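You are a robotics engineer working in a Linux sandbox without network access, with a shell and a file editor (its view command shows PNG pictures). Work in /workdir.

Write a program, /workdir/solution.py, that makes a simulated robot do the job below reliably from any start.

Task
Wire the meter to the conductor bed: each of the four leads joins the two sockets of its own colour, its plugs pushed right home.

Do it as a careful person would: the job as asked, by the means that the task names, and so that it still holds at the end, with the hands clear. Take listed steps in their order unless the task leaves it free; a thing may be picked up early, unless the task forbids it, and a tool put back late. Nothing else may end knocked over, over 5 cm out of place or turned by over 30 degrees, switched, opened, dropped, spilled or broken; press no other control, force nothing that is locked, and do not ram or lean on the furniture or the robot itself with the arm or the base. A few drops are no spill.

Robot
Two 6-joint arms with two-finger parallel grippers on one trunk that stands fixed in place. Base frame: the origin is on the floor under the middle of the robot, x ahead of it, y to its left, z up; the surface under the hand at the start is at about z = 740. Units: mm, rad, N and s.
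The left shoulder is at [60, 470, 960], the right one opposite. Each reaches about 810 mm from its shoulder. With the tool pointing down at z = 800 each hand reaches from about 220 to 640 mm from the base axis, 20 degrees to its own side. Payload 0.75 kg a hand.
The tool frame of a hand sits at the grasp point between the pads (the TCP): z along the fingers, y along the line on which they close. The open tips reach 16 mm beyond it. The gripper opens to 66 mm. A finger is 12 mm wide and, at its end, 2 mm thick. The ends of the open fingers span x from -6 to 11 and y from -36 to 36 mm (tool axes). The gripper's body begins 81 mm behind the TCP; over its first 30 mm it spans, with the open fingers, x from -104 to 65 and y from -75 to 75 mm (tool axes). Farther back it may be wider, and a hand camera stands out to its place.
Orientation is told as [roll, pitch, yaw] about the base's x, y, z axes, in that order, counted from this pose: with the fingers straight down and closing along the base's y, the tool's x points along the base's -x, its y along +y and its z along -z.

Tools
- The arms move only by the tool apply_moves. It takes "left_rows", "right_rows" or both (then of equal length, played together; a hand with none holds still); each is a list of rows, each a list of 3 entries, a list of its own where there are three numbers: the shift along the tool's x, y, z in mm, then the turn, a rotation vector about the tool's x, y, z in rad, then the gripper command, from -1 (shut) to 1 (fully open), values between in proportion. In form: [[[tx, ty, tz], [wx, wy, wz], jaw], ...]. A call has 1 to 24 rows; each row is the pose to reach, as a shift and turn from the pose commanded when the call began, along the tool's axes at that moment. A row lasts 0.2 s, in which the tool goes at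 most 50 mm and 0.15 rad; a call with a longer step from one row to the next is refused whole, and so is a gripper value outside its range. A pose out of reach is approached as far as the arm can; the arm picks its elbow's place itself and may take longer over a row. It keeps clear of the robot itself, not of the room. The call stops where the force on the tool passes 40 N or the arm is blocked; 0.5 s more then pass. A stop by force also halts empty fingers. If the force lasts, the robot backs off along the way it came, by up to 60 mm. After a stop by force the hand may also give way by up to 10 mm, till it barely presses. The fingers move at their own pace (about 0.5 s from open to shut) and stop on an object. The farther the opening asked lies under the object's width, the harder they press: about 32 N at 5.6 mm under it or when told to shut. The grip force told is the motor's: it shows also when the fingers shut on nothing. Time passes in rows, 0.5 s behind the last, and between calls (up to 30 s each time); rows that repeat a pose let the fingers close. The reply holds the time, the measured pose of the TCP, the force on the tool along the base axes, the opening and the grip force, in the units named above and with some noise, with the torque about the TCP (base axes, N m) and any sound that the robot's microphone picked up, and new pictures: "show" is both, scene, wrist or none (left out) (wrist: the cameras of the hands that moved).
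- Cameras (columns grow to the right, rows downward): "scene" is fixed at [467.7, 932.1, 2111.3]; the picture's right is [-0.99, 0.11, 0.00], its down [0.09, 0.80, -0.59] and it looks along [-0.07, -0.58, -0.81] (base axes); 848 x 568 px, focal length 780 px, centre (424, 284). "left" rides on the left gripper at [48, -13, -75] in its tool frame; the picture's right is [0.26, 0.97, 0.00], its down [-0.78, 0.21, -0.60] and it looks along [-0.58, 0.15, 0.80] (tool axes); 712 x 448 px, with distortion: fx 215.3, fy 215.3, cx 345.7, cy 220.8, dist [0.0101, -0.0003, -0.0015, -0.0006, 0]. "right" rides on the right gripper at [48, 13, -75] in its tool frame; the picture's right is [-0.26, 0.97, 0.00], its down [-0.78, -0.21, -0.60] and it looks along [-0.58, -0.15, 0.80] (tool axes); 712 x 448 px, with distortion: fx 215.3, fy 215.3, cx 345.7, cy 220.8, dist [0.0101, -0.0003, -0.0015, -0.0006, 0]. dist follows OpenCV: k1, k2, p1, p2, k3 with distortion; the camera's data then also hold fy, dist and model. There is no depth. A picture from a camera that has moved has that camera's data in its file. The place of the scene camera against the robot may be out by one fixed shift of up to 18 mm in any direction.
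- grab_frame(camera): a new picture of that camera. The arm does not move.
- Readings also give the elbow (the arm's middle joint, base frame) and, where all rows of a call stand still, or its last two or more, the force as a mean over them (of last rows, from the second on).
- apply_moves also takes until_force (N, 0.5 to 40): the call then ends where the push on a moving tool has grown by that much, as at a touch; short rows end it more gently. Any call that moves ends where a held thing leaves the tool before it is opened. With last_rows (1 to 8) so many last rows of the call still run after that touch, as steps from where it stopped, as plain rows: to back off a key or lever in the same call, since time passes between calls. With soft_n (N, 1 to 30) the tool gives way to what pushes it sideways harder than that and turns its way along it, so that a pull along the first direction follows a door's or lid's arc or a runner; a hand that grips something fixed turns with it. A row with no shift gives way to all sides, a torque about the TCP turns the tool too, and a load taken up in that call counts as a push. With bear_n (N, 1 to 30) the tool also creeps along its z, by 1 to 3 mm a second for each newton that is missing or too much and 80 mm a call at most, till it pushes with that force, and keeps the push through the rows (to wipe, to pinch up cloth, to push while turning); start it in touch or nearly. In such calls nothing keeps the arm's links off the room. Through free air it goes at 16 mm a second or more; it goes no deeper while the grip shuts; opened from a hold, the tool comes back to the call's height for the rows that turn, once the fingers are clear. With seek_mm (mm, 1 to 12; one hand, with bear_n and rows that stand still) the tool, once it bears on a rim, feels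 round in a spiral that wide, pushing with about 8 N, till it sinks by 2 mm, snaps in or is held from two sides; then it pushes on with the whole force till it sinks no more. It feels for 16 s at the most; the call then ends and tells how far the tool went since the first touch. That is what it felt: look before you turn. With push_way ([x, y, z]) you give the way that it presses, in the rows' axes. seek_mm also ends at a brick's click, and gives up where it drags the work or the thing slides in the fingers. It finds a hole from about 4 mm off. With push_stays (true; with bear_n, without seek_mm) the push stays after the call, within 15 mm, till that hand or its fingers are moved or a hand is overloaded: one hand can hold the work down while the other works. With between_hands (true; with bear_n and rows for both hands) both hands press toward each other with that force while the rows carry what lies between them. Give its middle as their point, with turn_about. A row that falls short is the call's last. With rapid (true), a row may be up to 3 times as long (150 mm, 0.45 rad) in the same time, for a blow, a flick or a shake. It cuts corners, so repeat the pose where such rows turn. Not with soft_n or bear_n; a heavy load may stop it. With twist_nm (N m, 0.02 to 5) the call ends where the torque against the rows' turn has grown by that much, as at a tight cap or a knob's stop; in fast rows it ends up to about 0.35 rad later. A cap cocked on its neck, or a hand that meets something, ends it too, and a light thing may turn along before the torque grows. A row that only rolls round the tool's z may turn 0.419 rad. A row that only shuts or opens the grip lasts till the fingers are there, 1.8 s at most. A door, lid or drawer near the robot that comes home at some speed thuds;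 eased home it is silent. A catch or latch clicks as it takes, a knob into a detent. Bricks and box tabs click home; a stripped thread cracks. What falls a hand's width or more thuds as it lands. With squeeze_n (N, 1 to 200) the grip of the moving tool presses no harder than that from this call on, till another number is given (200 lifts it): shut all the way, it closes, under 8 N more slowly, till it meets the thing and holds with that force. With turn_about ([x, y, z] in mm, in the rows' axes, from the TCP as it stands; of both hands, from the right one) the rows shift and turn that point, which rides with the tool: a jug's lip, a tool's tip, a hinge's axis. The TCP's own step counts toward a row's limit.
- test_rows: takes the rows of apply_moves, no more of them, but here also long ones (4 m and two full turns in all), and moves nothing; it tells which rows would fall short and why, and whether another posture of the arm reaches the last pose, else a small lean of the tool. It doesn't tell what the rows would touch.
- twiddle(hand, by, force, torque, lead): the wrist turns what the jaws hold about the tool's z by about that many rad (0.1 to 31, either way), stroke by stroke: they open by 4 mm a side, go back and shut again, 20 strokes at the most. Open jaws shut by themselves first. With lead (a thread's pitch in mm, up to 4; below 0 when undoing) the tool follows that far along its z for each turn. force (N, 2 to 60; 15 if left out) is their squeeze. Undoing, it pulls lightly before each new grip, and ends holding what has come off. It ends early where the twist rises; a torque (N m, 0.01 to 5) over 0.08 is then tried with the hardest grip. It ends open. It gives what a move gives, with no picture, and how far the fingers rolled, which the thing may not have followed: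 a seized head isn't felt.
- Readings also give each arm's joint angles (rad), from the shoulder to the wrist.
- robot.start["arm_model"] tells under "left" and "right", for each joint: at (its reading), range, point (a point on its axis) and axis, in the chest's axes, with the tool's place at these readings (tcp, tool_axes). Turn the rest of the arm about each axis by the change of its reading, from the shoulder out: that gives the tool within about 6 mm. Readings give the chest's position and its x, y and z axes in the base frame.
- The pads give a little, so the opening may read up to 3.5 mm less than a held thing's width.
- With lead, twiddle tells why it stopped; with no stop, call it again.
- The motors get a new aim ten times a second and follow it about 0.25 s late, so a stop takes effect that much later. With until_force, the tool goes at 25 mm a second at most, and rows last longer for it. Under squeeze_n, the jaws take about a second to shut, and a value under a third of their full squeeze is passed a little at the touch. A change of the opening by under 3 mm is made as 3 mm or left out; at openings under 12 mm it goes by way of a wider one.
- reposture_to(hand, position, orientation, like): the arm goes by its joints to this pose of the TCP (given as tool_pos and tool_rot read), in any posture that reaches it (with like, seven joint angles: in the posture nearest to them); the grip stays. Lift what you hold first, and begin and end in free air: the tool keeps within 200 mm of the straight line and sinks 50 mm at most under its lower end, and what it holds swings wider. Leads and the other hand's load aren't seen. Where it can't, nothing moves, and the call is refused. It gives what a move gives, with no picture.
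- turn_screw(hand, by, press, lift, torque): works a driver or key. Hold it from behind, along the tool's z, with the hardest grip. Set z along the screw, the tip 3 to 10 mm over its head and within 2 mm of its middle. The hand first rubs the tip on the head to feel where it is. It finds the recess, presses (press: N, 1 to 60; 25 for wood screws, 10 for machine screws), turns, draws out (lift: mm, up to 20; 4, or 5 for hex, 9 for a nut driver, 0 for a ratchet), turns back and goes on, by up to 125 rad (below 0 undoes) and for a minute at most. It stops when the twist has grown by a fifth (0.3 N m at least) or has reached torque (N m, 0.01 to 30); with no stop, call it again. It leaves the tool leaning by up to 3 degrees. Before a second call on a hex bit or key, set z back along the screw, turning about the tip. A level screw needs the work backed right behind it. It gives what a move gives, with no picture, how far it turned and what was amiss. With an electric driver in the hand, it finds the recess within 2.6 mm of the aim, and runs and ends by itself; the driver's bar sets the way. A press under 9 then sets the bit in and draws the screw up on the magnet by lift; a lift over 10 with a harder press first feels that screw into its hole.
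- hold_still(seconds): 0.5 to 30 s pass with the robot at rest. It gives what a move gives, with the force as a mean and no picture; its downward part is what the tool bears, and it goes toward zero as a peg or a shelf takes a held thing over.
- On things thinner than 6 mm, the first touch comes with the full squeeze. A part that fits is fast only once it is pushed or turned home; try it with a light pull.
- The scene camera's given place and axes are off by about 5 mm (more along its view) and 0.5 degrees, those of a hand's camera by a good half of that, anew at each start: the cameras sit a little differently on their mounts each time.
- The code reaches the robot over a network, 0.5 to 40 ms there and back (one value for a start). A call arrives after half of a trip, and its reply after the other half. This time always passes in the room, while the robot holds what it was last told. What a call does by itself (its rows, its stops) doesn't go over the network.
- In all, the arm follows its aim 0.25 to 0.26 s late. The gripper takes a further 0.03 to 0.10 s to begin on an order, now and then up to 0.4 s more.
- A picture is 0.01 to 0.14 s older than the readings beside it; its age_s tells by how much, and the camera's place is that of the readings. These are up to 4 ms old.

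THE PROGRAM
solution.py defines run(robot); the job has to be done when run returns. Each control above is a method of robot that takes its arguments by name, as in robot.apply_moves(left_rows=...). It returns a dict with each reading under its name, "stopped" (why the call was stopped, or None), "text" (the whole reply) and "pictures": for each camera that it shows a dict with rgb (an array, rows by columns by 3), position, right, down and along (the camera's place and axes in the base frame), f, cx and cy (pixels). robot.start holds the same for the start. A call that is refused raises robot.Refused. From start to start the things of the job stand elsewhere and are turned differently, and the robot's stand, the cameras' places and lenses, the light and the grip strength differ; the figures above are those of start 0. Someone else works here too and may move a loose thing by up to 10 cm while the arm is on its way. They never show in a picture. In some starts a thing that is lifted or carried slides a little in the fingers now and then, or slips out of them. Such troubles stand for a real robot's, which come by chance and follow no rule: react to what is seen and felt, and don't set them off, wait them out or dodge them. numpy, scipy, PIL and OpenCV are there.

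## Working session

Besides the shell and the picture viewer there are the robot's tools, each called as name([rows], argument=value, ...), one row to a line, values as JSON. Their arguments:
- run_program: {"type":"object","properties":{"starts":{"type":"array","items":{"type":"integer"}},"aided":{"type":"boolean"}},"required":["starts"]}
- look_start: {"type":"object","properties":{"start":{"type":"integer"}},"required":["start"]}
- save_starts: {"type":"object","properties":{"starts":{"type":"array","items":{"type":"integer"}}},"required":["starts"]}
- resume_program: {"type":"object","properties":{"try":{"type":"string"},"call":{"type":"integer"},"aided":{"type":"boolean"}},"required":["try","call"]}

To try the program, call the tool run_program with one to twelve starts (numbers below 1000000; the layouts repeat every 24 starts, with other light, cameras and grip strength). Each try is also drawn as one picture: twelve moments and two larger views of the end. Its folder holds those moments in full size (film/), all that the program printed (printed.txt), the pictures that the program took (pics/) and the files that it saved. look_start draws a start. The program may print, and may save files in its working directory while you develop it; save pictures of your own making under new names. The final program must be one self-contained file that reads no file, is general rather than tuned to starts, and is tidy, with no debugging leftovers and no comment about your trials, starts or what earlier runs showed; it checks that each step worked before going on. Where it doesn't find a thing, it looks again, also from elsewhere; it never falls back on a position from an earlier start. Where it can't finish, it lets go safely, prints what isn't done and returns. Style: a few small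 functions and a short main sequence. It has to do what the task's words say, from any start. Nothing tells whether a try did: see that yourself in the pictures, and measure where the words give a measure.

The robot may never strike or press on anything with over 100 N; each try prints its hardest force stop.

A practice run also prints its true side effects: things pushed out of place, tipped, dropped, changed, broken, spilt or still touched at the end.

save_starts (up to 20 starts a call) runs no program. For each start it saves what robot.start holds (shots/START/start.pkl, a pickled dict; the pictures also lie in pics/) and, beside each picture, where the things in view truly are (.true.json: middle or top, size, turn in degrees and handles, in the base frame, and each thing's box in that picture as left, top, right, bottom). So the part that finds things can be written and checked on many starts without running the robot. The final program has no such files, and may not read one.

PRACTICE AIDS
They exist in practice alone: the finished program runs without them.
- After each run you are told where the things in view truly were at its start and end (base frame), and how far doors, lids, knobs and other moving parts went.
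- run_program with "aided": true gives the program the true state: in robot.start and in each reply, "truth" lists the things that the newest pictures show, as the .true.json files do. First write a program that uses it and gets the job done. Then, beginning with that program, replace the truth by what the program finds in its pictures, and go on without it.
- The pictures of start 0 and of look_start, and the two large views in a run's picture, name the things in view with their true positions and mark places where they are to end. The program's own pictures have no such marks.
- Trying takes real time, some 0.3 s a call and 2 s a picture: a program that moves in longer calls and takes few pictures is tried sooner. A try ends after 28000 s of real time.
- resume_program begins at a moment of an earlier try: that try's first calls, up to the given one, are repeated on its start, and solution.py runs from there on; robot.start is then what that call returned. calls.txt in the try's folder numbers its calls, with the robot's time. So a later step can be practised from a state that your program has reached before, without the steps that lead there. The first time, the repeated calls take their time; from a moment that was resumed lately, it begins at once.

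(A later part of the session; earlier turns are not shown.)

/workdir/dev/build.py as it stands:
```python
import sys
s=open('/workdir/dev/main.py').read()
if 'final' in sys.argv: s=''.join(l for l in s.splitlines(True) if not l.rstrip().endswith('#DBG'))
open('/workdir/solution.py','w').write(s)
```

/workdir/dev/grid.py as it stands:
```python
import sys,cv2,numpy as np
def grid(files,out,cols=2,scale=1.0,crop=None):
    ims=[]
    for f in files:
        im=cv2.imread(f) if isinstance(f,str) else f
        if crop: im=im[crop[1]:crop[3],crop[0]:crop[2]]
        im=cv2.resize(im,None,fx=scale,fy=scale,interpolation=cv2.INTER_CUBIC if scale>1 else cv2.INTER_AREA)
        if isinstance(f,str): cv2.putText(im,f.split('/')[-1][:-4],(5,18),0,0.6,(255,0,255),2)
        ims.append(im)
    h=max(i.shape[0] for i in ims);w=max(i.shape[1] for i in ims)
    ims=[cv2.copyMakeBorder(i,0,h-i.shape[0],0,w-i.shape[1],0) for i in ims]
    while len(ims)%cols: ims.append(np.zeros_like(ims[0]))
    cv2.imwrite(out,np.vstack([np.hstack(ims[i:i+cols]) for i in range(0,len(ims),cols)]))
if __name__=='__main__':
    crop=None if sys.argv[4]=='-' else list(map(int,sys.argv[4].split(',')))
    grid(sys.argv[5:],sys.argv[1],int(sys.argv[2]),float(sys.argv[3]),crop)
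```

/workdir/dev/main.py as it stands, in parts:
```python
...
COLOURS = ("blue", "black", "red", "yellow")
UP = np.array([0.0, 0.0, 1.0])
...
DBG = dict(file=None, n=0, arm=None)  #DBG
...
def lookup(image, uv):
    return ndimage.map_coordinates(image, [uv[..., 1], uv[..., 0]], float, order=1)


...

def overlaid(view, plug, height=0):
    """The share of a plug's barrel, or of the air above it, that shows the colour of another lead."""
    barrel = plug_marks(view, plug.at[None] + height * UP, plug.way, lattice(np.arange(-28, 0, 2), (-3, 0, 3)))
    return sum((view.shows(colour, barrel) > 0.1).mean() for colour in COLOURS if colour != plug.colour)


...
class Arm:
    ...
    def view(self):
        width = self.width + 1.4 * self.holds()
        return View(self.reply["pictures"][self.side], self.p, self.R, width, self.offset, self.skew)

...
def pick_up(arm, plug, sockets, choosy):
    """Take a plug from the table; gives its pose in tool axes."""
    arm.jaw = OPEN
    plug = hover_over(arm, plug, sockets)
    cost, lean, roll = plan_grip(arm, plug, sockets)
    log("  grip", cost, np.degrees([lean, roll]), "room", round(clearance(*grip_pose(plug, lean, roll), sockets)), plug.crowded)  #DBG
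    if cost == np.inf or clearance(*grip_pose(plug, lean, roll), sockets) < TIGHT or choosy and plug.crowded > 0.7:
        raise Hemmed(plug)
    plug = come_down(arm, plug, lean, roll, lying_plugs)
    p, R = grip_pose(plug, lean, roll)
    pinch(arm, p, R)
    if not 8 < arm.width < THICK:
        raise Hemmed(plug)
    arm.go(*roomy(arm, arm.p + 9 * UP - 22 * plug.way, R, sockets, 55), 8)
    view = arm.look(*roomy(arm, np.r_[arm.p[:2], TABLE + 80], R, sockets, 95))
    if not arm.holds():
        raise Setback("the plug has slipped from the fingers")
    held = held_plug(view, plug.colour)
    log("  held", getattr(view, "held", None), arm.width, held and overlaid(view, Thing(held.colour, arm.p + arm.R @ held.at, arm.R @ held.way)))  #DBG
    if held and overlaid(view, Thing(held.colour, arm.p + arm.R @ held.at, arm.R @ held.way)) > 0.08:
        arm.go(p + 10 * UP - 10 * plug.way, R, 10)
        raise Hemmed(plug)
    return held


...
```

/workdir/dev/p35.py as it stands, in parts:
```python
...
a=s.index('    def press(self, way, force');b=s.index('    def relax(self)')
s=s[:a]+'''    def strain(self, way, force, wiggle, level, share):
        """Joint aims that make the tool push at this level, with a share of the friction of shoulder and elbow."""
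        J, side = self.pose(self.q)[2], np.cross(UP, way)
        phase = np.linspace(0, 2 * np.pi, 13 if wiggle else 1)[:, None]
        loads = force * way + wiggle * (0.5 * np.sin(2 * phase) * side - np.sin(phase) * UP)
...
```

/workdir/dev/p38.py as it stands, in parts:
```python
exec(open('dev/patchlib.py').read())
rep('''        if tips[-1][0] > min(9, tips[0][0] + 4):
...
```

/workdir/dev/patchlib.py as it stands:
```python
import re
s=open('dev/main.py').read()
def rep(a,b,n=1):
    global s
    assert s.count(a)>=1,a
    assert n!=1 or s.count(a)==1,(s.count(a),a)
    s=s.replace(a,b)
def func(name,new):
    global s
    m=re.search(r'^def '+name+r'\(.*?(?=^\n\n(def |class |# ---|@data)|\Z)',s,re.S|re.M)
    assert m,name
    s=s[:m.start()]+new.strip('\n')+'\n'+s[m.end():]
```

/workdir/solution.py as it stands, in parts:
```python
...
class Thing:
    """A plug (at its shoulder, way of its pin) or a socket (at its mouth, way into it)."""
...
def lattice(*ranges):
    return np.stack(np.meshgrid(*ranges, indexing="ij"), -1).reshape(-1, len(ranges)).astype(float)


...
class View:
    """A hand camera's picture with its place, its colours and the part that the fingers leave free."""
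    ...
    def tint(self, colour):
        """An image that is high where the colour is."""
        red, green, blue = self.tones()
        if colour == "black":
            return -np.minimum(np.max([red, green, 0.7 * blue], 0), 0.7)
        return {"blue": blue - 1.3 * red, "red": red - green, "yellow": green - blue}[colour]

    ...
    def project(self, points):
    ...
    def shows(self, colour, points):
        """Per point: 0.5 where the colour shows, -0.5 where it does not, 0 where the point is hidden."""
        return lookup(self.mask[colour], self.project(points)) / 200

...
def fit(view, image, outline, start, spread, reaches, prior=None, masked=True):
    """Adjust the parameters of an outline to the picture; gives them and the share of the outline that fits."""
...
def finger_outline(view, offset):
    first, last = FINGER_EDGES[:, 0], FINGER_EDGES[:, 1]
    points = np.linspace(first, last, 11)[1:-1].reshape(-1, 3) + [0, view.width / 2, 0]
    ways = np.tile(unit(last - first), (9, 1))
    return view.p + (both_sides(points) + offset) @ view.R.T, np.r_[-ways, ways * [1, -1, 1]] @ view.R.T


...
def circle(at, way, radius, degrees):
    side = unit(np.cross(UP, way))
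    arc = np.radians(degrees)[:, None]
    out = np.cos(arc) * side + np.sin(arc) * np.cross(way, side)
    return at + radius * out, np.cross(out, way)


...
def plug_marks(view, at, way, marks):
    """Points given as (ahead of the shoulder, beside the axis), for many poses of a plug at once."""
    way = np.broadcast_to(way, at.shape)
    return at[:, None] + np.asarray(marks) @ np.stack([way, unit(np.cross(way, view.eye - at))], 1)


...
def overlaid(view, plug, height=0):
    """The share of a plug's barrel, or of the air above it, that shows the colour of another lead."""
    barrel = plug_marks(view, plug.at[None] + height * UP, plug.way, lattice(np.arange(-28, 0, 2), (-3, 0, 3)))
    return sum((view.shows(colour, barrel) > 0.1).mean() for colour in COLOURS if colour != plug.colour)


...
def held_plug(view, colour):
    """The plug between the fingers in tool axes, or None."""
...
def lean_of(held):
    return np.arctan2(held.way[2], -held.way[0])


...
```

View /workdir/view/a.png

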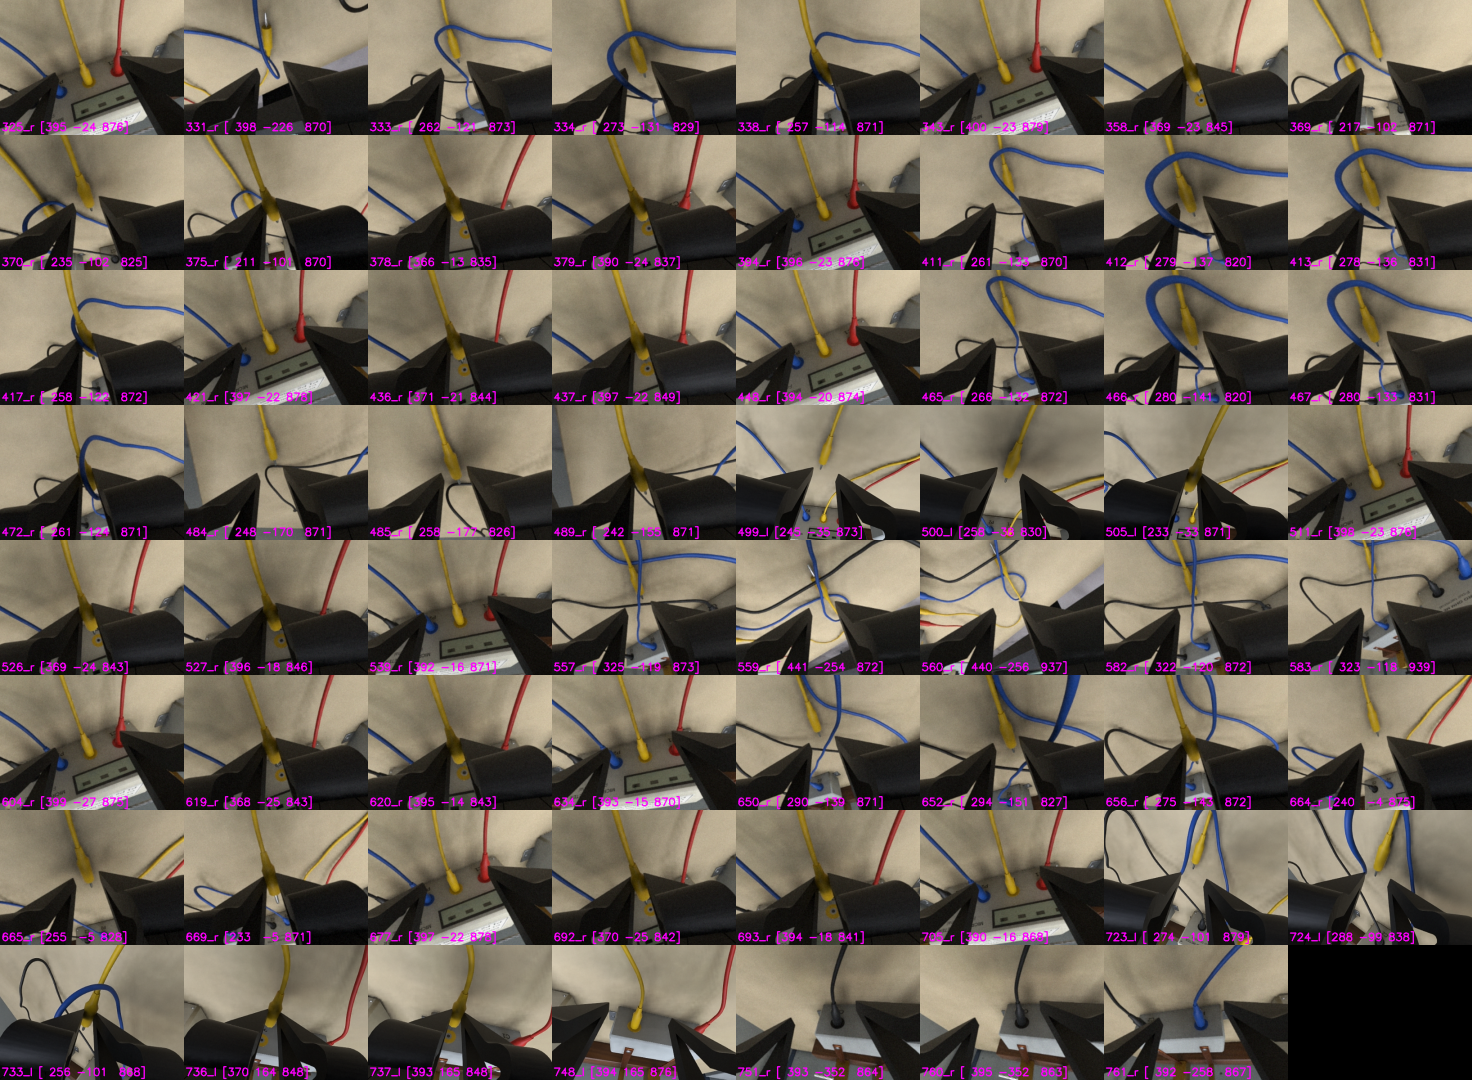

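```bash
cd /workdir && ls runs/055_start268/pics | head -8 | tr '\n' ' '; cat > /tmp/chk.py <<'EOF'
import sys,glob,json,cv2,numpy as np
sys.path.insert(0,'/workdir'); sys.path.insert(0,'/workdir/dev')
import solution as S
from scipy.spatial.transform import Rotation
def load(f,width,offset=np.zeros(3)):
    j=json.load(open(f[:-4]+'.json')); j={k:(np.array(v) if isinstance(v,list) else v) for k,v in j.items()}
    j['rgb']=cv2.imread(f)[...,::-1]
    s=1 if 'left' in f else -1
    A=Rotation.from_matrix([[0.26*s,0.97,0],[-0.78,0.21*s,-0.6],[-0.58,0.15*s,0.8]]).as_matrix()
    B=Rotation.from_matrix([j['right'],j['down'],j['along']]).as_matrix()
    R=B.T@A; p=j['position']-R@[48,-13*s,-75]
    return S.View(j,p,R,width,offset,np.eye(3))
def offset(run,side):
    fs=sorted(glob.glob(f'/workdir/runs/{run}/pics/*_{side}.png'))
    v=load(fs[0],66)
    fits=[S.fit(v,v.tint("black"),lambda x:S.finger_outline(v,x),st,[10,10,10],(20,12,6,3,2),np.zeros(3),masked=False) for st in ([0,0,0],[-5,0,6],[5,0,-6])]
    return max(fits,key=lambda f:f[1])+(fs[0],)
if __name__=='__main__':
    from grid import grid
    run='055_start268'
    offs={s:offset(run,s) for s in('left','right')}; print(offs)
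    ims=[]
    for n in ('505_left','669_right','489_right','656_right','733_left','338_right'):
        v=load(f'/workdir/runs/{run}/pics/{n}.png',13.4,offs[n.split('_')[1]][0])
        h=S.held_plug(v,'yellow')
        if h:
            t=S.Thing('yellow',v.p+v.R@h.at,v.R@h.way)
            barrel=S.plug_marks(v,t.at[None],t.way,S.lattice(np.arange(-28,0,2),(-3,0,3)))
            print(n,h.at.round(1),round(S.lean_of(h)-S.LEAN,2),S.overlaid(v,t),{c:round((v.shows(c,barrel)>0.1).mean(),2) for c in S.COLOURS})
        else: print(n,None)
        im=v.rgb[...,::-1].copy()
        m=np.dstack([v.mask['blue']>20,v.mask['yellow']>20,v.mask['black']>20]).astype(np.uint8)*255
        if h:
            for u in v.project(barrel)[0]: cv2.circle(m,tuple(u.round().astype(int)),0,(255,255,255),-1)
        ims+= [im[60:240,270:430],m[60:240,270:430]]
    grid(ims,'/workdir/view/a.png',6,1.6)
EOF
python3 /tmp/chk.py
```

```text
000_left.json 000_left.png 000_right.json 000_right.png 000_scene.json 000_scene.png 004_left.json 004_left.png {'left': (array([-0.990188  , -0.03175663,  0.74966282]), np.float64(0.9444444444444444), '/workdir/runs/055_start268/pics/000_left.png'), 'right': (array([ 1.39798868,  0.24162652, -1.90906086]), np.float64(1.0), '/workdir/runs/055_start268/pics/000_right.png')}
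505_left [-13.   -0.5  15.9] -0.02 0.11904761904761904 {'blue': np.float64(0.0), 'black': np.float64(0.12), 'red': np.float64(0.0), 'yellow': np.float64(0.83)}
669_right [-13.8  -0.2  17.1] -0.3 0.0 {'blue': np.float64(0.0), 'black': np.float64(0.0), 'red': np.float64(0.0), 'yellow': np.float64(0.98)}
489_right [-14.8   0.2  18.7] -0.02 0.0 {'blue': np.float64(0.0), 'black': np.float64(0.0), 'red': np.float64(0.0), 'yellow': np.float64(1.0)}
656_right [-13.1  -0.1  17.3] 0.03 0.0 {'blue': np.float64(0.0), 'black': np.float64(0.0), 'red': np.float64(0.0), 'yellow': np.float64(1.0)}
733_left [-8.8 -0.8 19.5] 0.03 0.07142857142857142 {'blue': np.float64(0.0), 'black': np.float64(0.07), 'red': np.float64(0.0), 'yellow': np.float64(0.9)}
338_right [-12.1   2.2  21.1] 0.09 0.0 {'blue': np.float64(0.0), 'black': np.float64(0.0), 'red': np.float64(0.0), 'yellow': np.float64(0.98)}
```

View /workdir/view/a.png

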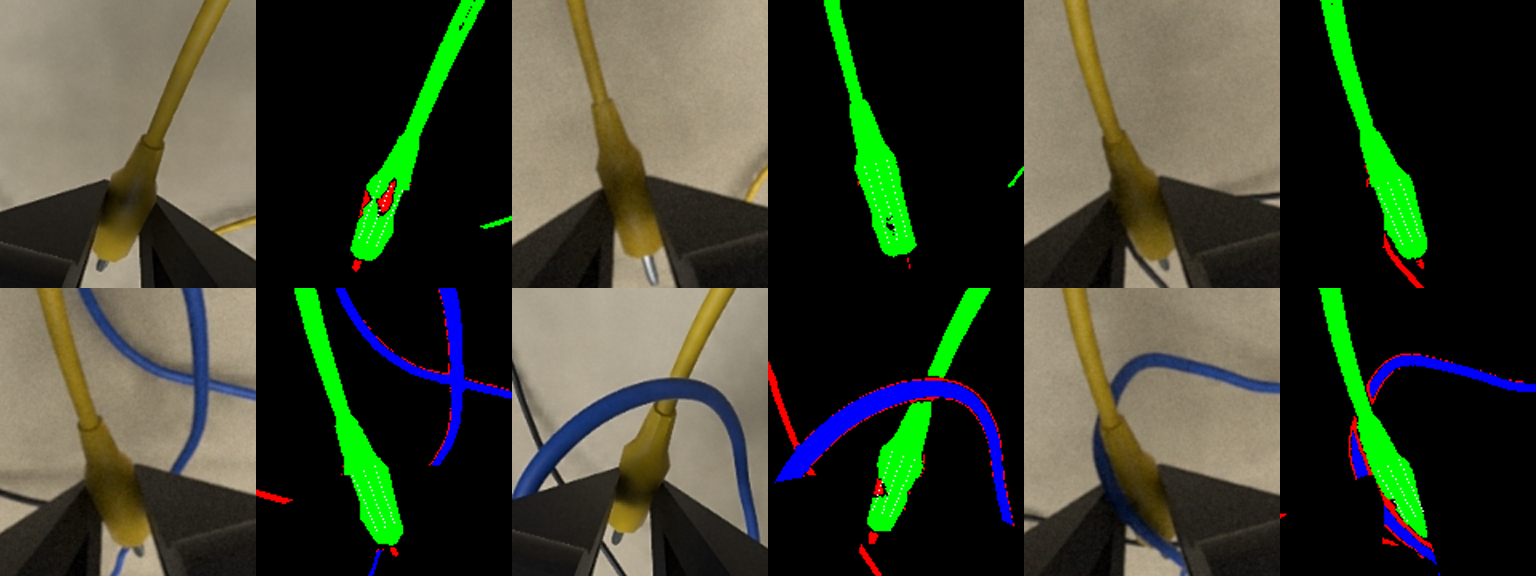

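```bash
cd /workdir && sed -i 's/c0=(v.p+v.R@(S.GRIP+np.outer(np.arange(-10,12,2),S.pin_way(S.LEAN))))/c0=v.p+(S.GRIP+np.outer(np.arange(-10,12,2),S.pin_way(S.LEAN)))@v.R.T/' /tmp/heldstat.py && time timeout 570 python3 /tmp/heldstat.py 050 051 052 053 054 055 2>&1 | tail -3
cat > /tmp/heldview.py <<'EOF'
import pickle,sys,cv2,numpy as np
sys.path.insert(0,'/workdir/dev')
from grid import grid
res=pickle.load(open('/tmp/held.pkl','rb'))
ims=[]
for c in('yellow','red','blue'):
    r=[x for x in res if x['c']==c]
    b=np.array([(x['shows']['black']>0.1).mean() for x in r])
    print(c,len(r),'black>0',(b>0).sum(),'>.04',(b>.04).sum(),'>.08',(b>.08).sum())
    for x,bb in zip(r,b):
        if bb>0.04:
            k=x['shows']['black']>0.1
            print(x['f'].split('/')[3],x['f'].split('/')[-1][:5],c,round(bb,2),np.sort(x['tint'][k]).round(3)[[0,k.sum()//2,-1]])
            im=x['crop'].copy(); cv2.putText(im,f"{x['f'].split('/')[3][-3:]} {x['f'].split('/')[-1][:3]} {bb:.2f}",(2,14),0,.5,(255,0,255),1); ims.append(im)
grid(ims,'/workdir/view/a.png',9,1.0)
EOF
python3 /tmp/heldview.py
```

```text
487
yellow 179 black>0 14 >.04 11 >.08 9
051_start121 133_l yellow 0.05 [-0.021  0.003  0.003]
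051_start139 365_l yellow 0.29 [-0.172 -0.037  0.122]
051_start139 436_l yellow 0.29 [-0.024 -0.013  0.097]
051_start139 494_l yellow 0.29 [-0.016  0.029  0.128]
051_start145 025_l yellow 0.1 [-0.022 -0.014 -0.01 ]
051_start169 025_l yellow 0.14 [-0.025  0.005  0.009]
052_start193 025_l yellow 0.14 [-0.04  -0.022 -0.018]
055_start268 284_r yellow 0.12 [-0.186 -0.046  0.029]
055_start268 417_r yellow 0.19 [-0.099  0.023  0.093]
055_start268 505_l yellow 0.12 [0.045 0.077 0.11 ]
055_start268 733_l yellow 0.07 [0.089 0.096 0.106]
red 133 black>0 5 >.04 1 >.08 0
050_start120 047_l red 0.05 [0.092 0.1   0.1  ]
blue 175 black>0 5 >.04 4 >.08 3
050_start122 361_l blue 0.12 [0.045 0.071 0.093]
050_start126 176_l blue 0.24 [0.014 0.08  0.167]
051_start145 376_r blue 0.6 [0.004 0.017 0.099]
054_start286 327_r blue 0.05 [-0.139  0.112  0.112]
real	1m30.468s
user	2m32.323s
sys	0m17.494s
```

View /workdir/view/a.png

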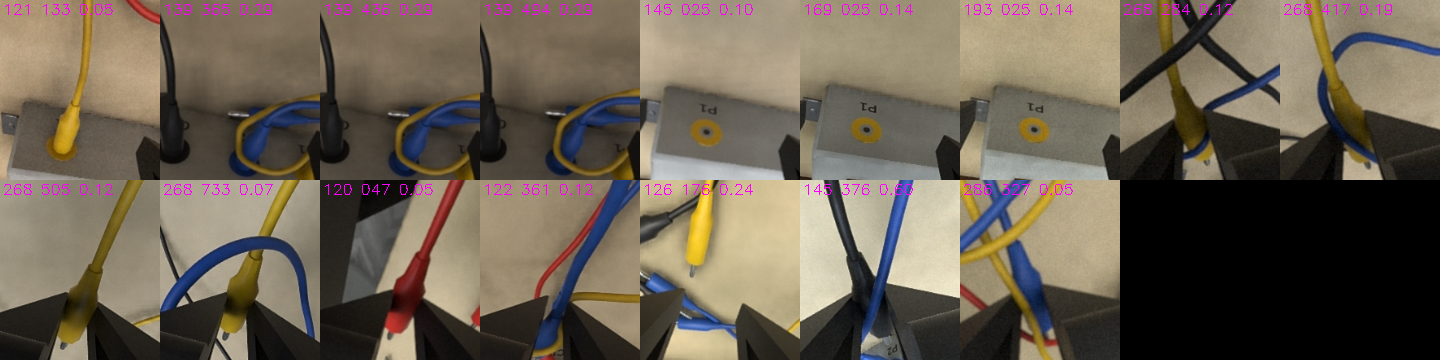

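```bash
cd /workdir && grep -n "overlaid" dev/main.py && python3 - <<'EOF'
exec(open('dev/patchlib.py').read())
rep('''def overlaid(view, plug, height=0):
    """The share of a plug's barrel, or of the air above it, that shows the colour of another lead."""
    barrel = plug_marks(view, plug.at[None] + height * UP, plug.way, lattice(np.arange(-28, 0, 2), (-3, 0, 3)))
    return sum((view.shows(colour, barrel) > 0.1).mean() for colour in COLOURS if colour != plug.colour)
''','''def barrel_marks(view, at, way):
    return plug_marks(view, at[None], way, lattice(np.arange(-28, 0, 2), (-3, 0, 3)))


def overlaid(view, plug, height=0):
    """The share of a plug's barrel, or of the air above it, that shows the colour of another lead."""
    barrel = barrel_marks(view, plug.at + height * UP, plug.way)
    return sum((view.shows(colour, barrel) > 0.1).mean() for colour in COLOURS if colour != plug.colour)


def wrapped(view, held):
    """Whether a cord lies across the plug in the fingers. Their shade on it looks black, but keeps some colour."""
    barrel = barrel_marks(view, view.p + view.R @ held.at, view.R @ held.way)
    shown = {colour: view.shows(colour, barrel) > 0.1 for colour in COLOURS}
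    shown["black"] &= lookup(view.tint(held.colour), view.project(barrel)) < 0.04
    return sum(shown[colour].mean() for colour in COLOURS if colour != held.colour) > 0.08
''')
rep('''    if held and overlaid(view, Thing(held.colour, arm.p + arm.R @ held.at, arm.R @ held.way)) > 0.08:
''','''    if held and wrapped(view, held):
''')
open('dev/main.py','w').write(s)
EOF
python3 dev/build.py final && cat > /tmp/cmp.py <<'EOF'
import pickle,sys,numpy as np
sys.path.insert(0,'/tmp')
from chk import *
res=pickle.load(open('/tmp/held.pkl','rb'))
n=0
for x in res:
    old=sum((x['shows'][c]>0.1).mean() for c in S.COLOURS if c!=x['c'])
    if old>0.06:
        run=x['f'].split('/')[3]; side='left' if 'left' in x['f'] else 'right'
        v=load(x['f'],13.4,offset(run,side)[0]); h=S.held_plug(v,x['c'])
        print(run,x['f'].split('/')[-1][:5],x['c'],round(old,2),old>0.08,S.wrapped(v,h))
EOF
python3 /tmp/cmp.py
```

```text
278:def overlaid(view, plug, height=0):
289:    return min(0.5, 2.5 * (taken + overlaid(view, plug, 15))) + min(1, 8 * overlaid(view, plug))
969:    log("  held", getattr(view, "held", None), arm.width, held and overlaid(view, Thing(held.colour, arm.p + arm.R @ held.at, arm.R @ held.way)))  #DBG
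970:    if held and overlaid(view, Thing(held.colour, arm.p + arm.R @ held.at, arm.R @ held.way)) > 0.08:
050_start122 361_l blue 0.12 True False
050_start126 176_l blue 0.24 True False
051_start139 365_l yellow 0.31 True True
051_start139 436_l yellow 0.29 True True
051_start139 494_l yellow 0.29 True True
051_start145 025_l yellow 0.1 True True
051_start145 376_r blue 0.6 True True
051_start169 025_l yellow 0.14 True True
052_start193 025_l yellow 0.14 True True
054_start286 327_r blue 0.24 True True
055_start268 284_r yellow 0.24 True True
055_start268 417_r yellow 0.38 True True
055_start268 505_l yellow 0.12 True False
055_start268 733_l yellow 0.07 False False
```

```bash
cd /workdir && cp dev/main.py dev/main_056.py && cp solution.py dev/solution_056.py && awk 'length>120' solution.py | wc -l; grep -cE "DBG|truth|open\(" solution.py; python3 -c "import solution"
```

```text
0
0
```

run_program(starts=[275,276,277,278,279,280,281,282,283,284,285,292])

```text
start 275: the program ran to its end; ended at 915 s after 424 calls; force stops 4, the hardest at 40 N; side effects: none; picture: runs/056_start275/film.png
truly, at the start (base frame, mm): blue meter lead middle [401.0, 219.0, 743.0]; blue banana plug middle [465.0, 73.0, 746.0], turned 19.0 degrees; blue banana plug middle [510.0, 103.0, 746.0], turned -167.0 degrees; red meter lead middle [375.0, 210.0, 745.0]; red banana plug middle [272.0, 88.0, 746.0], turned -36.0 degrees; red banana plug middle [316.0, 63.0, 746.0], turned -23.0 degrees; black meter lead middle [515.0, -270.0, 783.0]; black banana plug middle [407.0, -174.0, 746.0], turned -140.0 degrees; black banana plug middle [451.0, -142.0, 746.0], turned 23.0 degrees; yellow meter lead middle [339.0, -199.0, 743.0]; yellow banana plug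 middle [339.0, -40.0, 746.0], turned -87.0 degrees; yellow banana plug middle [392.0, -50.0, 746.0], turned -37.0 degrees
truly, at the end (base frame, mm): blue meter lead middle [388.0, -169.0, 758.0]; blue banana plug middle [517.0, -75.0, 782.0], turned -90.0 degrees; blue banana plug middle [517.0, -280.0, 782.0], turned 124.0 degrees; red meter lead middle [422.0, 143.0, 769.0]; red banana plug middle [517.0, 25.0, 782.0], turned 92.0 degrees; red banana plug middle [517.0, 280.0, 782.0], turned -167.0 degrees; black meter lead middle [377.0, -259.0, 753.0]; black banana plug middle [517.0, -125.0, 782.0], turned -141.0 degrees; black banana plug middle [517.0, -380.0, 782.0], turned -90.0 degrees; yellow meter lead middle [370.0, 71.0, 759.0]; yellow banana plug middle [517.0, 180.0, 782.0], turned 130.0 degrees; yellow banana plug middle [517.0, -25.0, 782.0], turned -96.0 degrees

start 276: the program ran to its end; ended at 767 s after 371 calls; force stops 5, the hardest at 40 N; side effects: none; picture: runs/056_start276/film.png
truly, at the start (base frame, mm): blue meter lead middle [327.0, 162.0, 743.0]; blue banana plug middle [319.0, 3.0, 746.0], turned 51.0 degrees; blue banana plug middle [372.0, 10.0, 746.0], turned 176.0 degrees; red meter lead middle [319.0, 291.0, 743.0]; red banana plug middle [263.0, 136.0, 746.0], turned 99.0 degrees; red banana plug middle [310.0, 140.0, 746.0], turned -148.0 degrees; black meter lead middle [474.0, -108.0, 743.0]; black banana plug middle [420.0, 37.0, 746.0], turned -29.0 degrees; black banana plug middle [471.0, 54.0, 746.0], turned -112.0 degrees; yellow meter lead middle [302.0, -259.0, 743.0]; yellow banana plug middle [251.0, -109.0, 746.0], turned -55.0 degrees; yellow banana plug middle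 [304.0, -100.0, 746.0], turned -21.0 degrees
truly, at the end (base frame, mm): blue meter lead middle [371.0, -128.0, 756.0]; blue banana plug middle [517.0, -230.0, 782.0], turned -91.0 degrees; blue banana plug middle [517.0, -25.0, 782.0], turned -87.0 degrees; red meter lead middle [398.0, 205.0, 756.0]; red banana plug middle [517.0, 330.0, 782.0], turned 90.0 degrees; red banana plug middle [517.0, 75.0, 782.0], turned 89.0 degrees; black meter lead middle [394.0, -203.0, 771.0]; black banana plug middle [517.0, -330.0, 782.0], turned 89.0 degrees; black banana plug middle [517.0, -75.0, 782.0], turned 93.0 degrees; yellow meter lead middle [371.0, 122.0, 755.0]; yellow banana plug middle [517.0, 230.0, 782.0], turned 82.0 degrees; yellow banana plug middle [517.0, 25.0, 782.0], turned -90.0 degrees

start 277: the program ran to its end; ended at 733 s after 365 calls; force stops 1, the hardest at 40 N; side effects: none; picture: runs/056_start277/film.png
truly, at the start (base frame, mm): blue meter lead middle [473.0, 243.0, 743.0]; blue banana plug middle [387.0, 118.0, 746.0], turned 54.0 degrees; blue banana plug middle [431.0, 86.0, 746.0], turned 91.0 degrees; red meter lead middle [280.0, 163.0, 743.0]; red banana plug middle [323.0, 10.0, 746.0], turned 107.0 degrees; red banana plug middle [372.0, 33.0, 746.0], turned 103.0 degrees; black meter lead middle [400.0, -254.0, 743.0]; black banana plug middle [370.0, -97.0, 746.0], turned -45.0 degrees; black banana plug middle [424.0, -96.0, 746.0], turned -132.0 degrees; yellow meter lead middle [239.0, -226.0, 743.0]; yellow banana plug middle [252.0, -67.0, 746.0], turned -80.0 degrees; yellow banana plug middle [304.0, -81.0, 746.0], turned -44.0 degrees
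truly, at the end (base frame, mm): blue meter lead middle [400.0, -70.0, 760.0]; blue banana plug middle [517.0, -230.0, 782.0], turned -91.0 degrees; blue banana plug middle [517.0, -25.0, 782.0], turned 90.0 degrees; red meter lead middle [391.0, 202.0, 757.0]; red banana plug middle [517.0, 330.0, 782.0], turned -92.0 degrees; red banana plug middle [517.0, 75.0, 782.0], turned 103.0 degrees; black meter lead middle [378.0, -211.0, 765.0]; black banana plug middle [517.0, -75.0, 782.0], turned 89.0 degrees; black banana plug middle [517.0, -330.0, 782.0], turned 93.0 degrees; yellow meter lead middle [401.0, 128.0, 756.0]; yellow banana plug middle [517.0, 25.0, 782.0], turned 92.0 degrees; yellow banana plug middle [517.0, 230.0, 782.0], turned -89.0 degrees

start 278: the program ran to its end; ended at 920 s after 440 calls; force stops 0; side effects: none; picture: runs/056_start278/film.png
truly, at the start (base frame, mm): blue meter lead middle [478.0, 104.0, 742.0]; blue banana plug middle [430.0, -42.0, 746.0], turned -2.0 degrees; blue banana plug middle [481.0, -57.0, 746.0], turned 12.0 degrees; red meter lead middle [371.0, 204.0, 743.0]; red banana plug middle [287.0, 68.0, 746.0], turned 59.0 degrees; red banana plug middle [337.0, 48.0, 746.0], turned 56.0 degrees; black meter lead middle [306.0, -198.0, 743.0]; black banana plug middle [321.0, -40.0, 746.0], turned -60.0 degrees; black banana plug middle [373.0, -54.0, 746.0], turned -148.0 degrees; yellow meter lead middle [447.0, -421.0, 743.0]; yellow banana plug middle [394.0, -271.0, 746.0], turned -55.0 degrees; yellow banana plug middle [448.0, -262.0, 746.0], turned -20.0 degrees
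truly, at the end (base frame, mm): blue meter lead middle [371.0, -187.0, 755.0]; blue banana plug middle [517.0, -280.0, 782.0], turned 91.0 degrees; blue banana plug middle [517.0, -75.0, 782.0], turned -90.0 degrees; red meter lead middle [402.0, 154.0, 755.0]; red banana plug middle [517.0, 280.0, 782.0], turned 162.0 degrees; red banana plug middle [517.0, 25.0, 782.0], turned 92.0 degrees; black meter lead middle [452.0, -256.0, 776.0]; black banana plug middle [517.0, -125.0, 782.0], turned -92.0 degrees; black banana plug middle [517.0, -380.0, 782.0], turned 90.0 degrees; yellow meter lead middle [373.0, 76.0, 756.0]; yellow banana plug middle [517.0, 180.0, 782.0], turned 101.0 degrees; yellow banana plug middle [517.0, -25.0, 782.0], turned -92.0 degrees

start 279: the program ran to its end; ended at 883 s after 420 calls; force stops 2, the hardest at 40 N; side effects: none; picture: runs/056_start279/film.png
truly, at the start (base frame, mm): blue meter lead middle [419.0, 332.0, 743.0]; blue banana plug middle [437.0, 174.0, 746.0], turned 105.0 degrees; blue banana plug middle [489.0, 189.0, 746.0], turned 157.0 degrees; red meter lead middle [379.0, 210.0, 743.0]; red banana plug middle [341.0, 75.0, 746.0], turned -5.0 degrees; red banana plug middle [388.0, 49.0, 746.0], turned 115.0 degrees; black meter lead middle [438.0, -202.0, 743.0]; black banana plug middle [423.0, -44.0, 746.0], turned -50.0 degrees; black banana plug middle [477.0, -48.0, 746.0], turned -137.0 degrees; yellow meter lead middle [316.0, -294.0, 743.0]; yellow banana plug middle [342.0, -137.0, 746.0], turned -83.0 degrees; yellow banana plug middle [393.0, -155.0, 746.0], turned -49.0 degrees
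truly, at the end (base frame, mm): blue meter lead middle [429.0, -61.0, 771.0]; blue banana plug middle [517.0, -230.0, 782.0], turned -90.0 degrees; blue banana plug middle [517.0, -25.0, 782.0], turned 90.0 degrees; red meter lead middle [406.0, 188.0, 754.0]; red banana plug middle [517.0, 330.0, 782.0], turned -95.0 degrees; red banana plug middle [517.0, 75.0, 782.0], turned 109.0 degrees; black meter lead middle [401.0, -201.0, 758.0]; black banana plug middle [517.0, -75.0, 782.0], turned 91.0 degrees; black banana plug middle [517.0, -330.0, 782.0], turned -89.0 degrees; yellow meter lead middle [390.0, 123.0, 759.0]; yellow banana plug middle [517.0, 25.0, 782.0], turned -90.0 degrees; yellow banana plug middle [517.0, 230.0, 782.0], turned 116.0 degrees

start 280: the program ran to its end; ended at 802 s after 385 calls; force stops 1, the hardest at 40 N; side effects: none; picture: runs/056_start280/film.png
truly, at the start (base frame, mm): blue meter lead middle [316.0, 183.0, 743.0]; blue banana plug middle [386.0, 37.0, 746.0], turned 59.0 degrees; blue banana plug middle [431.0, 73.0, 746.0], turned -114.0 degrees; red meter lead middle [366.0, 223.0, 744.0]; red banana plug middle [257.0, 108.0, 746.0], turned -121.0 degrees; red banana plug middle [302.0, 76.0, 746.0], turned -124.0 degrees; black meter lead middle [479.0, -298.0, 743.0]; black banana plug middle [401.0, -171.0, 746.0], turned 6.0 degrees; black banana plug middle [444.0, -139.0, 746.0], turned -104.0 degrees; yellow meter lead middle [288.0, -160.0, 743.0]; yellow banana plug middle [244.0, -7.0, 746.0], turned -58.0 degrees; yellow banana plug middle [298.0, -1.0, 746.0], turned -23.0 degrees
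truly, at the end (base frame, mm): blue meter lead middle [370.0, -133.0, 757.0]; blue banana plug middle [517.0, -230.0, 782.0], turned 118.0 degrees; blue banana plug middle [517.0, -25.0, 782.0], turned 91.0 degrees; red meter lead middle [470.0, 250.0, 754.0]; red banana plug middle [517.0, 330.0, 782.0], turned -103.0 degrees; red banana plug middle [517.0, 75.0, 782.0], turned 101.0 degrees; black meter lead middle [428.0, -220.0, 756.0]; black banana plug middle [517.0, -330.0, 782.0], turned 88.0 degrees; black banana plug middle [517.0, -75.0, 782.0], turned 86.0 degrees; yellow meter lead middle [396.0, 74.0, 757.0]; yellow banana plug middle [517.0, 230.0, 782.0], turned 100.0 degrees; yellow banana plug middle [517.0, 25.0, 782.0], turned -89.0 degrees

start 281: the program ran to its end; ended at 674 s after 332 calls; force stops 0; side effects: none; picture: runs/056_start281/film.png
truly, at the start (base frame, mm): blue meter lead middle [416.0, 217.0, 744.0]; blue banana plug middle [350.0, 75.0, 746.0], turned 150.0 degrees; blue banana plug middle [402.0, 60.0, 746.0], turned 145.0 degrees; red meter lead middle [338.0, 352.0, 743.0]; red banana plug middle [336.0, 192.0, 746.0], turned 79.0 degrees; red banana plug middle [390.0, 201.0, 746.0], turned 99.0 degrees; black meter lead middle [351.0, -293.0, 743.0]; black banana plug middle [368.0, -134.0, 746.0], turned -61.0 degrees; black banana plug middle [420.0, -149.0, 746.0], turned -149.0 degrees; yellow meter lead middle [279.0, -170.0, 743.0]; yellow banana plug middle [289.0, -12.0, 746.0], turned -24.0 degrees
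truly, at the end (base frame, mm): blue meter lead middle [377.0, -97.0, 756.0]; blue banana plug middle [517.0, -230.0, 782.0], turned 107.0 degrees; blue banana plug middle [517.0, -25.0, 782.0], turned 90.0 degrees; red meter lead middle [398.0, 205.0, 756.0]; red banana plug middle [517.0, 330.0, 782.0], turned -93.0 degrees; red banana plug middle [517.0, 75.0, 782.0], turned 102.0 degrees; black meter lead middle [400.0, -201.0, 755.0]; black banana plug middle [517.0, -330.0, 782.0], turned 93.0 degrees; black banana plug middle [517.0, -75.0, 782.0], turned 129.0 degrees; yellow meter lead middle [382.0, 91.0, 755.0]; yellow banana plug middle [517.0, 230.0, 782.0], turned 111.0 degrees; yellow banana plug middle [517.0, 25.0, 782.0], turned -92.0 degrees

start 282: the program ran to its end; ended at 710 s after 341 calls; force stops 2, the hardest at 40 N; side effects: none; picture: runs/056_start282/film.png
truly, at the start (base frame, mm): blue meter lead middle [484.0, 244.0, 743.0]; blue banana plug middle [413.0, 114.0, 746.0], turned 39.0 degrees; blue banana plug middle [458.0, 84.0, 746.0], turned 101.0 degrees; red meter lead middle [247.0, 183.0, 743.0]; red banana plug middle [242.0, 23.0, 746.0], turned 89.0 degrees; red banana plug middle [296.0, 31.0, 746.0], turned 86.0 degrees; black meter lead middle [302.0, -265.0, 743.0]; black banana plug middle [353.0, -116.0, 746.0], turned 2.0 degrees; black banana plug middle [401.0, -139.0, 746.0], turned -71.0 degrees; yellow meter lead middle [339.0, -161.0, 743.0]; yellow banana plug middle [382.0, -11.0, 746.0], turned -52.0 degrees; yellow banana plug middle [434.0, -29.0, 746.0], turned -63.0 degrees
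truly, at the end (base frame, mm): blue meter lead middle [384.0, -91.0, 755.0]; blue banana plug middle [517.0, -230.0, 782.0], turned 171.0 degrees; blue banana plug middle [517.0, -25.0, 782.0], turned 91.0 degrees; red meter lead middle [397.0, 204.0, 758.0]; red banana plug middle [517.0, 330.0, 782.0], turned -92.0 degrees; red banana plug middle [517.0, 75.0, 782.0], turned -115.0 degrees; black meter lead middle [378.0, -201.0, 754.0]; black banana plug middle [517.0, -75.0, 782.0], turned -149.0 degrees; black banana plug middle [517.0, -330.0, 782.0], turned 92.0 degrees; yellow meter lead middle [377.0, 103.0, 754.0]; yellow banana plug middle [517.0, 230.0, 782.0], turned -118.0 degrees; yellow banana plug middle [517.0, 25.0, 782.0], turned -90.0 degrees

start 283: the program ran to its end; ended at 953 s after 453 calls; force stops 3, the hardest at 40 N; side effects: none; picture: runs/056_start283/film.png
truly, at the start (base frame, mm): blue meter lead middle [363.0, 361.0, 743.0]; blue banana plug middle [291.0, 215.0, 746.0], turned -109.0 degrees; blue banana plug middle [361.0, 202.0, 746.0], turned -7.0 degrees; red meter lead middle [288.0, 295.0, 743.0]; red banana plug middle [266.0, 138.0, 746.0], turned 25.0 degrees; red banana plug middle [320.0, 139.0, 746.0], turned 162.0 degrees; black meter lead middle [446.0, -228.0, 743.0]; black banana plug middle [387.0, -95.0, 746.0], turned 1.0 degrees; black banana plug middle [432.0, -66.0, 746.0], turned -115.0 degrees; yellow meter lead middle [331.0, -109.0, 743.0]; yellow banana plug middle [242.0, 16.0, 746.0], turned -24.0 degrees; yellow banana plug middle [286.0, 47.0, 746.0], turned -22.0 degrees
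truly, at the end (base frame, mm): blue meter lead middle [344.0, -28.0, 755.0]; blue banana plug middle [467.0, 75.0, 782.0], turned 119.0 degrees; blue banana plug middle [467.0, -130.0, 782.0], turned 95.0 degrees; red meter lead middle [349.0, 300.0, 755.0]; red banana plug middle [467.0, 430.0, 782.0], turned -92.0 degrees; red banana plug middle [467.0, 175.0, 782.0], turned -108.0 degrees; black meter lead middle [331.0, -82.0, 756.0]; black banana plug middle [467.0, 25.0, 782.0], turned 86.0 degrees; black banana plug middle [467.0, -230.0, 782.0], turned 110.0 degrees; yellow meter lead middle [335.0, 242.0, 756.0]; yellow banana plug middle [467.0, 330.0, 782.0], turned 91.0 degrees; yellow banana plug middle [467.0, 125.0, 782.0], turned 95.0 degrees

start 284: the program ran to its end; ended at 853 s after 420 calls; force stops 2, the hardest at 54 N; side effects: none; picture: runs/056_start284/film.png
truly, at the start (base frame, mm): blue meter lead middle [416.0, 243.0, 743.0]; blue banana plug middle [368.0, 91.0, 746.0], turned 86.0 degrees; blue banana plug middle [421.0, 83.0, 746.0], turned 131.0 degrees; red meter lead middle [239.0, 337.0, 743.0]; red banana plug middle [270.0, 180.0, 746.0], turned 90.0 degrees; red banana plug middle [321.0, 200.0, 746.0], turned 112.0 degrees; black meter lead middle [309.0, -256.0, 743.0]; black banana plug middle [369.0, -109.0, 746.0], turned -46.0 degrees; black banana plug middle [415.0, -137.0, 746.0], turned -176.0 degrees; yellow meter lead middle [363.0, -321.0, 744.0]; yellow banana plug middle [254.0, -201.0, 746.0], turned 128.0 degrees; yellow banana plug middle [299.0, -180.0, 747.0], turned 128.0 degrees
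truly, at the end (base frame, mm): blue meter lead middle [396.0, -134.0, 775.0]; blue banana plug middle [517.0, -25.0, 782.0], turned 90.0 degrees; red meter lead middle [397.0, 204.0, 757.0]; red banana plug middle [517.0, 330.0, 782.0], turned -96.0 degrees; red banana plug middle [517.0, 75.0, 782.0], turned -99.0 degrees; black meter lead middle [400.0, -201.0, 756.0]; black banana plug middle [517.0, -330.0, 782.0], turned 91.0 degrees; black banana plug middle [517.0, -75.0, 782.0], turned -91.0 degrees; yellow meter lead middle [392.0, 124.0, 757.0]; yellow banana plug middle [517.0, 25.0, 782.0], turned -90.0 degrees; yellow banana plug middle [517.0, 230.0, 782.0], turned -102.0 degrees

start 285: the program ran to its end; ended at 809 s after 403 calls; force stops 5, the hardest at 48 N; side effects: none; picture: runs/056_start285/film.png
truly, at the start (base frame, mm): blue meter lead middle [295.0, 239.0, 745.0]; blue banana plug middle [368.0, 99.0, 746.0], turned -126.0 degrees; blue banana plug middle [413.0, 129.0, 746.0], turned -145.0 degrees; red meter lead middle [260.0, 234.0, 743.0]; red banana plug middle [250.0, 79.0, 746.0], turned 26.0 degrees; red banana plug middle [310.0, 78.0, 746.0], turned 5.0 degrees; black meter lead middle [436.0, -204.0, 743.0]; black banana plug middle [396.0, -50.0, 746.0], turned -41.0 degrees; black banana plug middle [450.0, -45.0, 746.0], turned -128.0 degrees; yellow meter lead middle [390.0, -343.0, 743.0]; yellow banana plug middle [286.0, -222.0, 746.0], turned -33.0 degrees; yellow banana plug middle [333.0, -194.0, 746.0], turned 1.0 degrees
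truly, at the end (base frame, mm): blue meter lead middle [451.0, -57.0, 771.0]; blue banana plug middle [517.0, -230.0, 782.0], turned -92.0 degrees; blue banana plug middle [517.0, -25.0, 782.0], turned 89.0 degrees; red meter lead middle [485.0, 163.0, 767.0]; red banana plug middle [517.0, 330.0, 782.0], turned -91.0 degrees; red banana plug middle [517.0, 75.0, 782.0], turned 89.0 degrees; black meter lead middle [437.0, -205.0, 763.0]; black banana plug middle [517.0, -75.0, 782.0], turned -86.0 degrees; black banana plug middle [517.0, -330.0, 782.0], turned 91.0 degrees; yellow meter lead middle [396.0, 128.0, 759.0]; yellow banana plug middle [517.0, 25.0, 782.0], turned -92.0 degrees; yellow banana plug middle [517.0, 230.0, 782.0], turned 110.0 degrees

start 292: the program ran to its end; ended at 760 s after 381 calls; force stops 3, the hardest at 40 N; side effects: none; picture: runs/056_start292/film.png
truly, at the start (base frame, mm): blue meter lead middle [402.0, 112.0, 743.0]; blue banana plug middle [378.0, -46.0, 746.0], turned 95.0 degrees; blue banana plug middle [432.0, -45.0, 746.0], turned 140.0 degrees; red meter lead middle [252.0, 223.0, 743.0]; red banana plug middle [299.0, 71.0, 746.0], turned 113.0 degrees; red banana plug middle [347.0, 95.0, 746.0], turned 105.0 degrees; black meter lead middle [415.0, -274.0, 743.0]; black banana plug middle [372.0, -124.0, 746.0], turned -165.0 degrees; black banana plug middle [424.0, -112.0, 746.0], turned -17.0 degrees; yellow meter lead middle [359.0, -335.0, 743.0]; yellow banana plug middle [264.0, -207.0, 746.0], turned -96.0 degrees; yellow banana plug middle [312.0, -184.0, 746.0], turned 114.0 degrees
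truly, at the end (base frame, mm): blue meter lead middle [413.0, -143.0, 761.0]; blue banana plug middle [517.0, -75.0, 782.0], turned -90.0 degrees; blue banana plug middle [517.0, -280.0, 782.0], turned -97.0 degrees; red meter lead middle [377.0, 150.0, 754.0]; red banana plug middle [517.0, 25.0, 782.0], turned 100.0 degrees; red banana plug middle [517.0, 280.0, 782.0], turned -92.0 degrees; black meter lead middle [411.0, -198.0, 767.0]; black banana plug middle [517.0, -125.0, 782.0], turned 82.0 degrees; black banana plug middle [517.0, -380.0, 782.0], turned 90.0 degrees; yellow meter lead middle [419.0, 17.0, 768.0]; yellow banana plug middle [517.0, -25.0, 782.0], turned -90.0 degrees; yellow banana plug middle [517.0, 180.0, 782.0], turned 99.0 degrees
```

```bash
cd /workdir && cat runs/056_*/printed.txt | wc -c; for r in runs/056_*; do cmp -s $r/solution.py solution.py || echo differs $r; done; python3 - <<'EOF'
import sys,glob,json,cv2,numpy as np
sys.path.insert(0,'dev')
from grid import grid
fs=sorted(glob.glob('runs/056_start284/pics/*.png'))[-16:]
ims=[]
for f in fs[1::2]:
    j=json.load(open(f[:-4]+'.json'))
    im=cv2.imread(f)[120:330,230:480].copy()
    cv2.putText(im,f"{f.split('/')[-1][:5]} y={j['position'][1]:.0f}",(3,18),0,.6,(255,0,255),2); ims.append(im)
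grid(ims,'view/a.png',4,1.3)
# sequence of views: after a low approach view, what came next
for r in sorted(glob.glob('runs/056_*')):
    seq=''
    for f in sorted(glob.glob(r+'/pics/*_left.png')+glob.glob(r+'/pics/*_right.png')):
        j=json.load(open(f[:-4]+'.json')); p=np.array(j['position'])
        seq+='S' if p[2]>945 else 'h' if p[2]>900 else 'm' if p[2]>858 else 'l'
    print(r[-3:],len(seq))
EOF
```

```text
0
275 135
276 112
277 111
278 133
279 120
280 111
281 109
282 104
283 138
284 121
285 124
292 112
```

View /workdir/view/a.png

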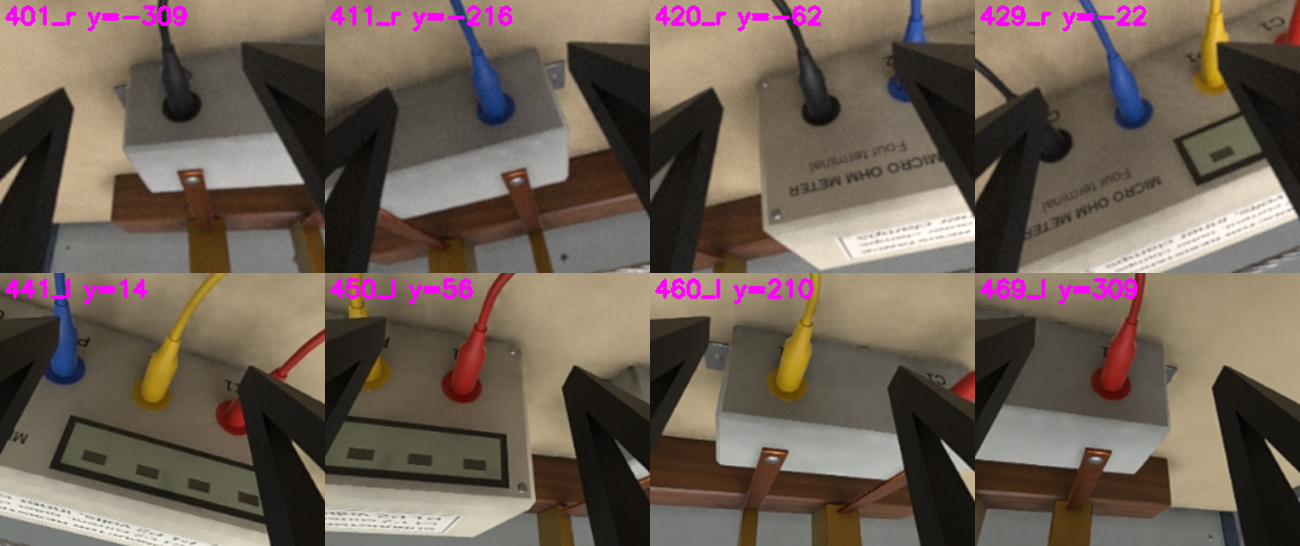

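```bash
cd /workdir && cmp solution.py runs/056_start292/solution.py && echo "same as tested" && python3 - <<'EOF'
import ast,re
s=open('solution.py').read(); t=ast.parse(s)
names=[n.name for n in ast.walk(t) if isinstance(n,(ast.FunctionDef,ast.ClassDef))]
print('unused:',[n for n in names if len(re.findall(r'\b'+n+r'\b',s))<2 and not n.startswith('__') and n!='run'])
print('file access / debug:',re.findall(r'open\(|imread|imwrite|pickle|truth|DBG',s),'prints:',s.count('print('))
EOF
```

```text
same as tested
unused: []
file access / debug: [] prints: 1
```

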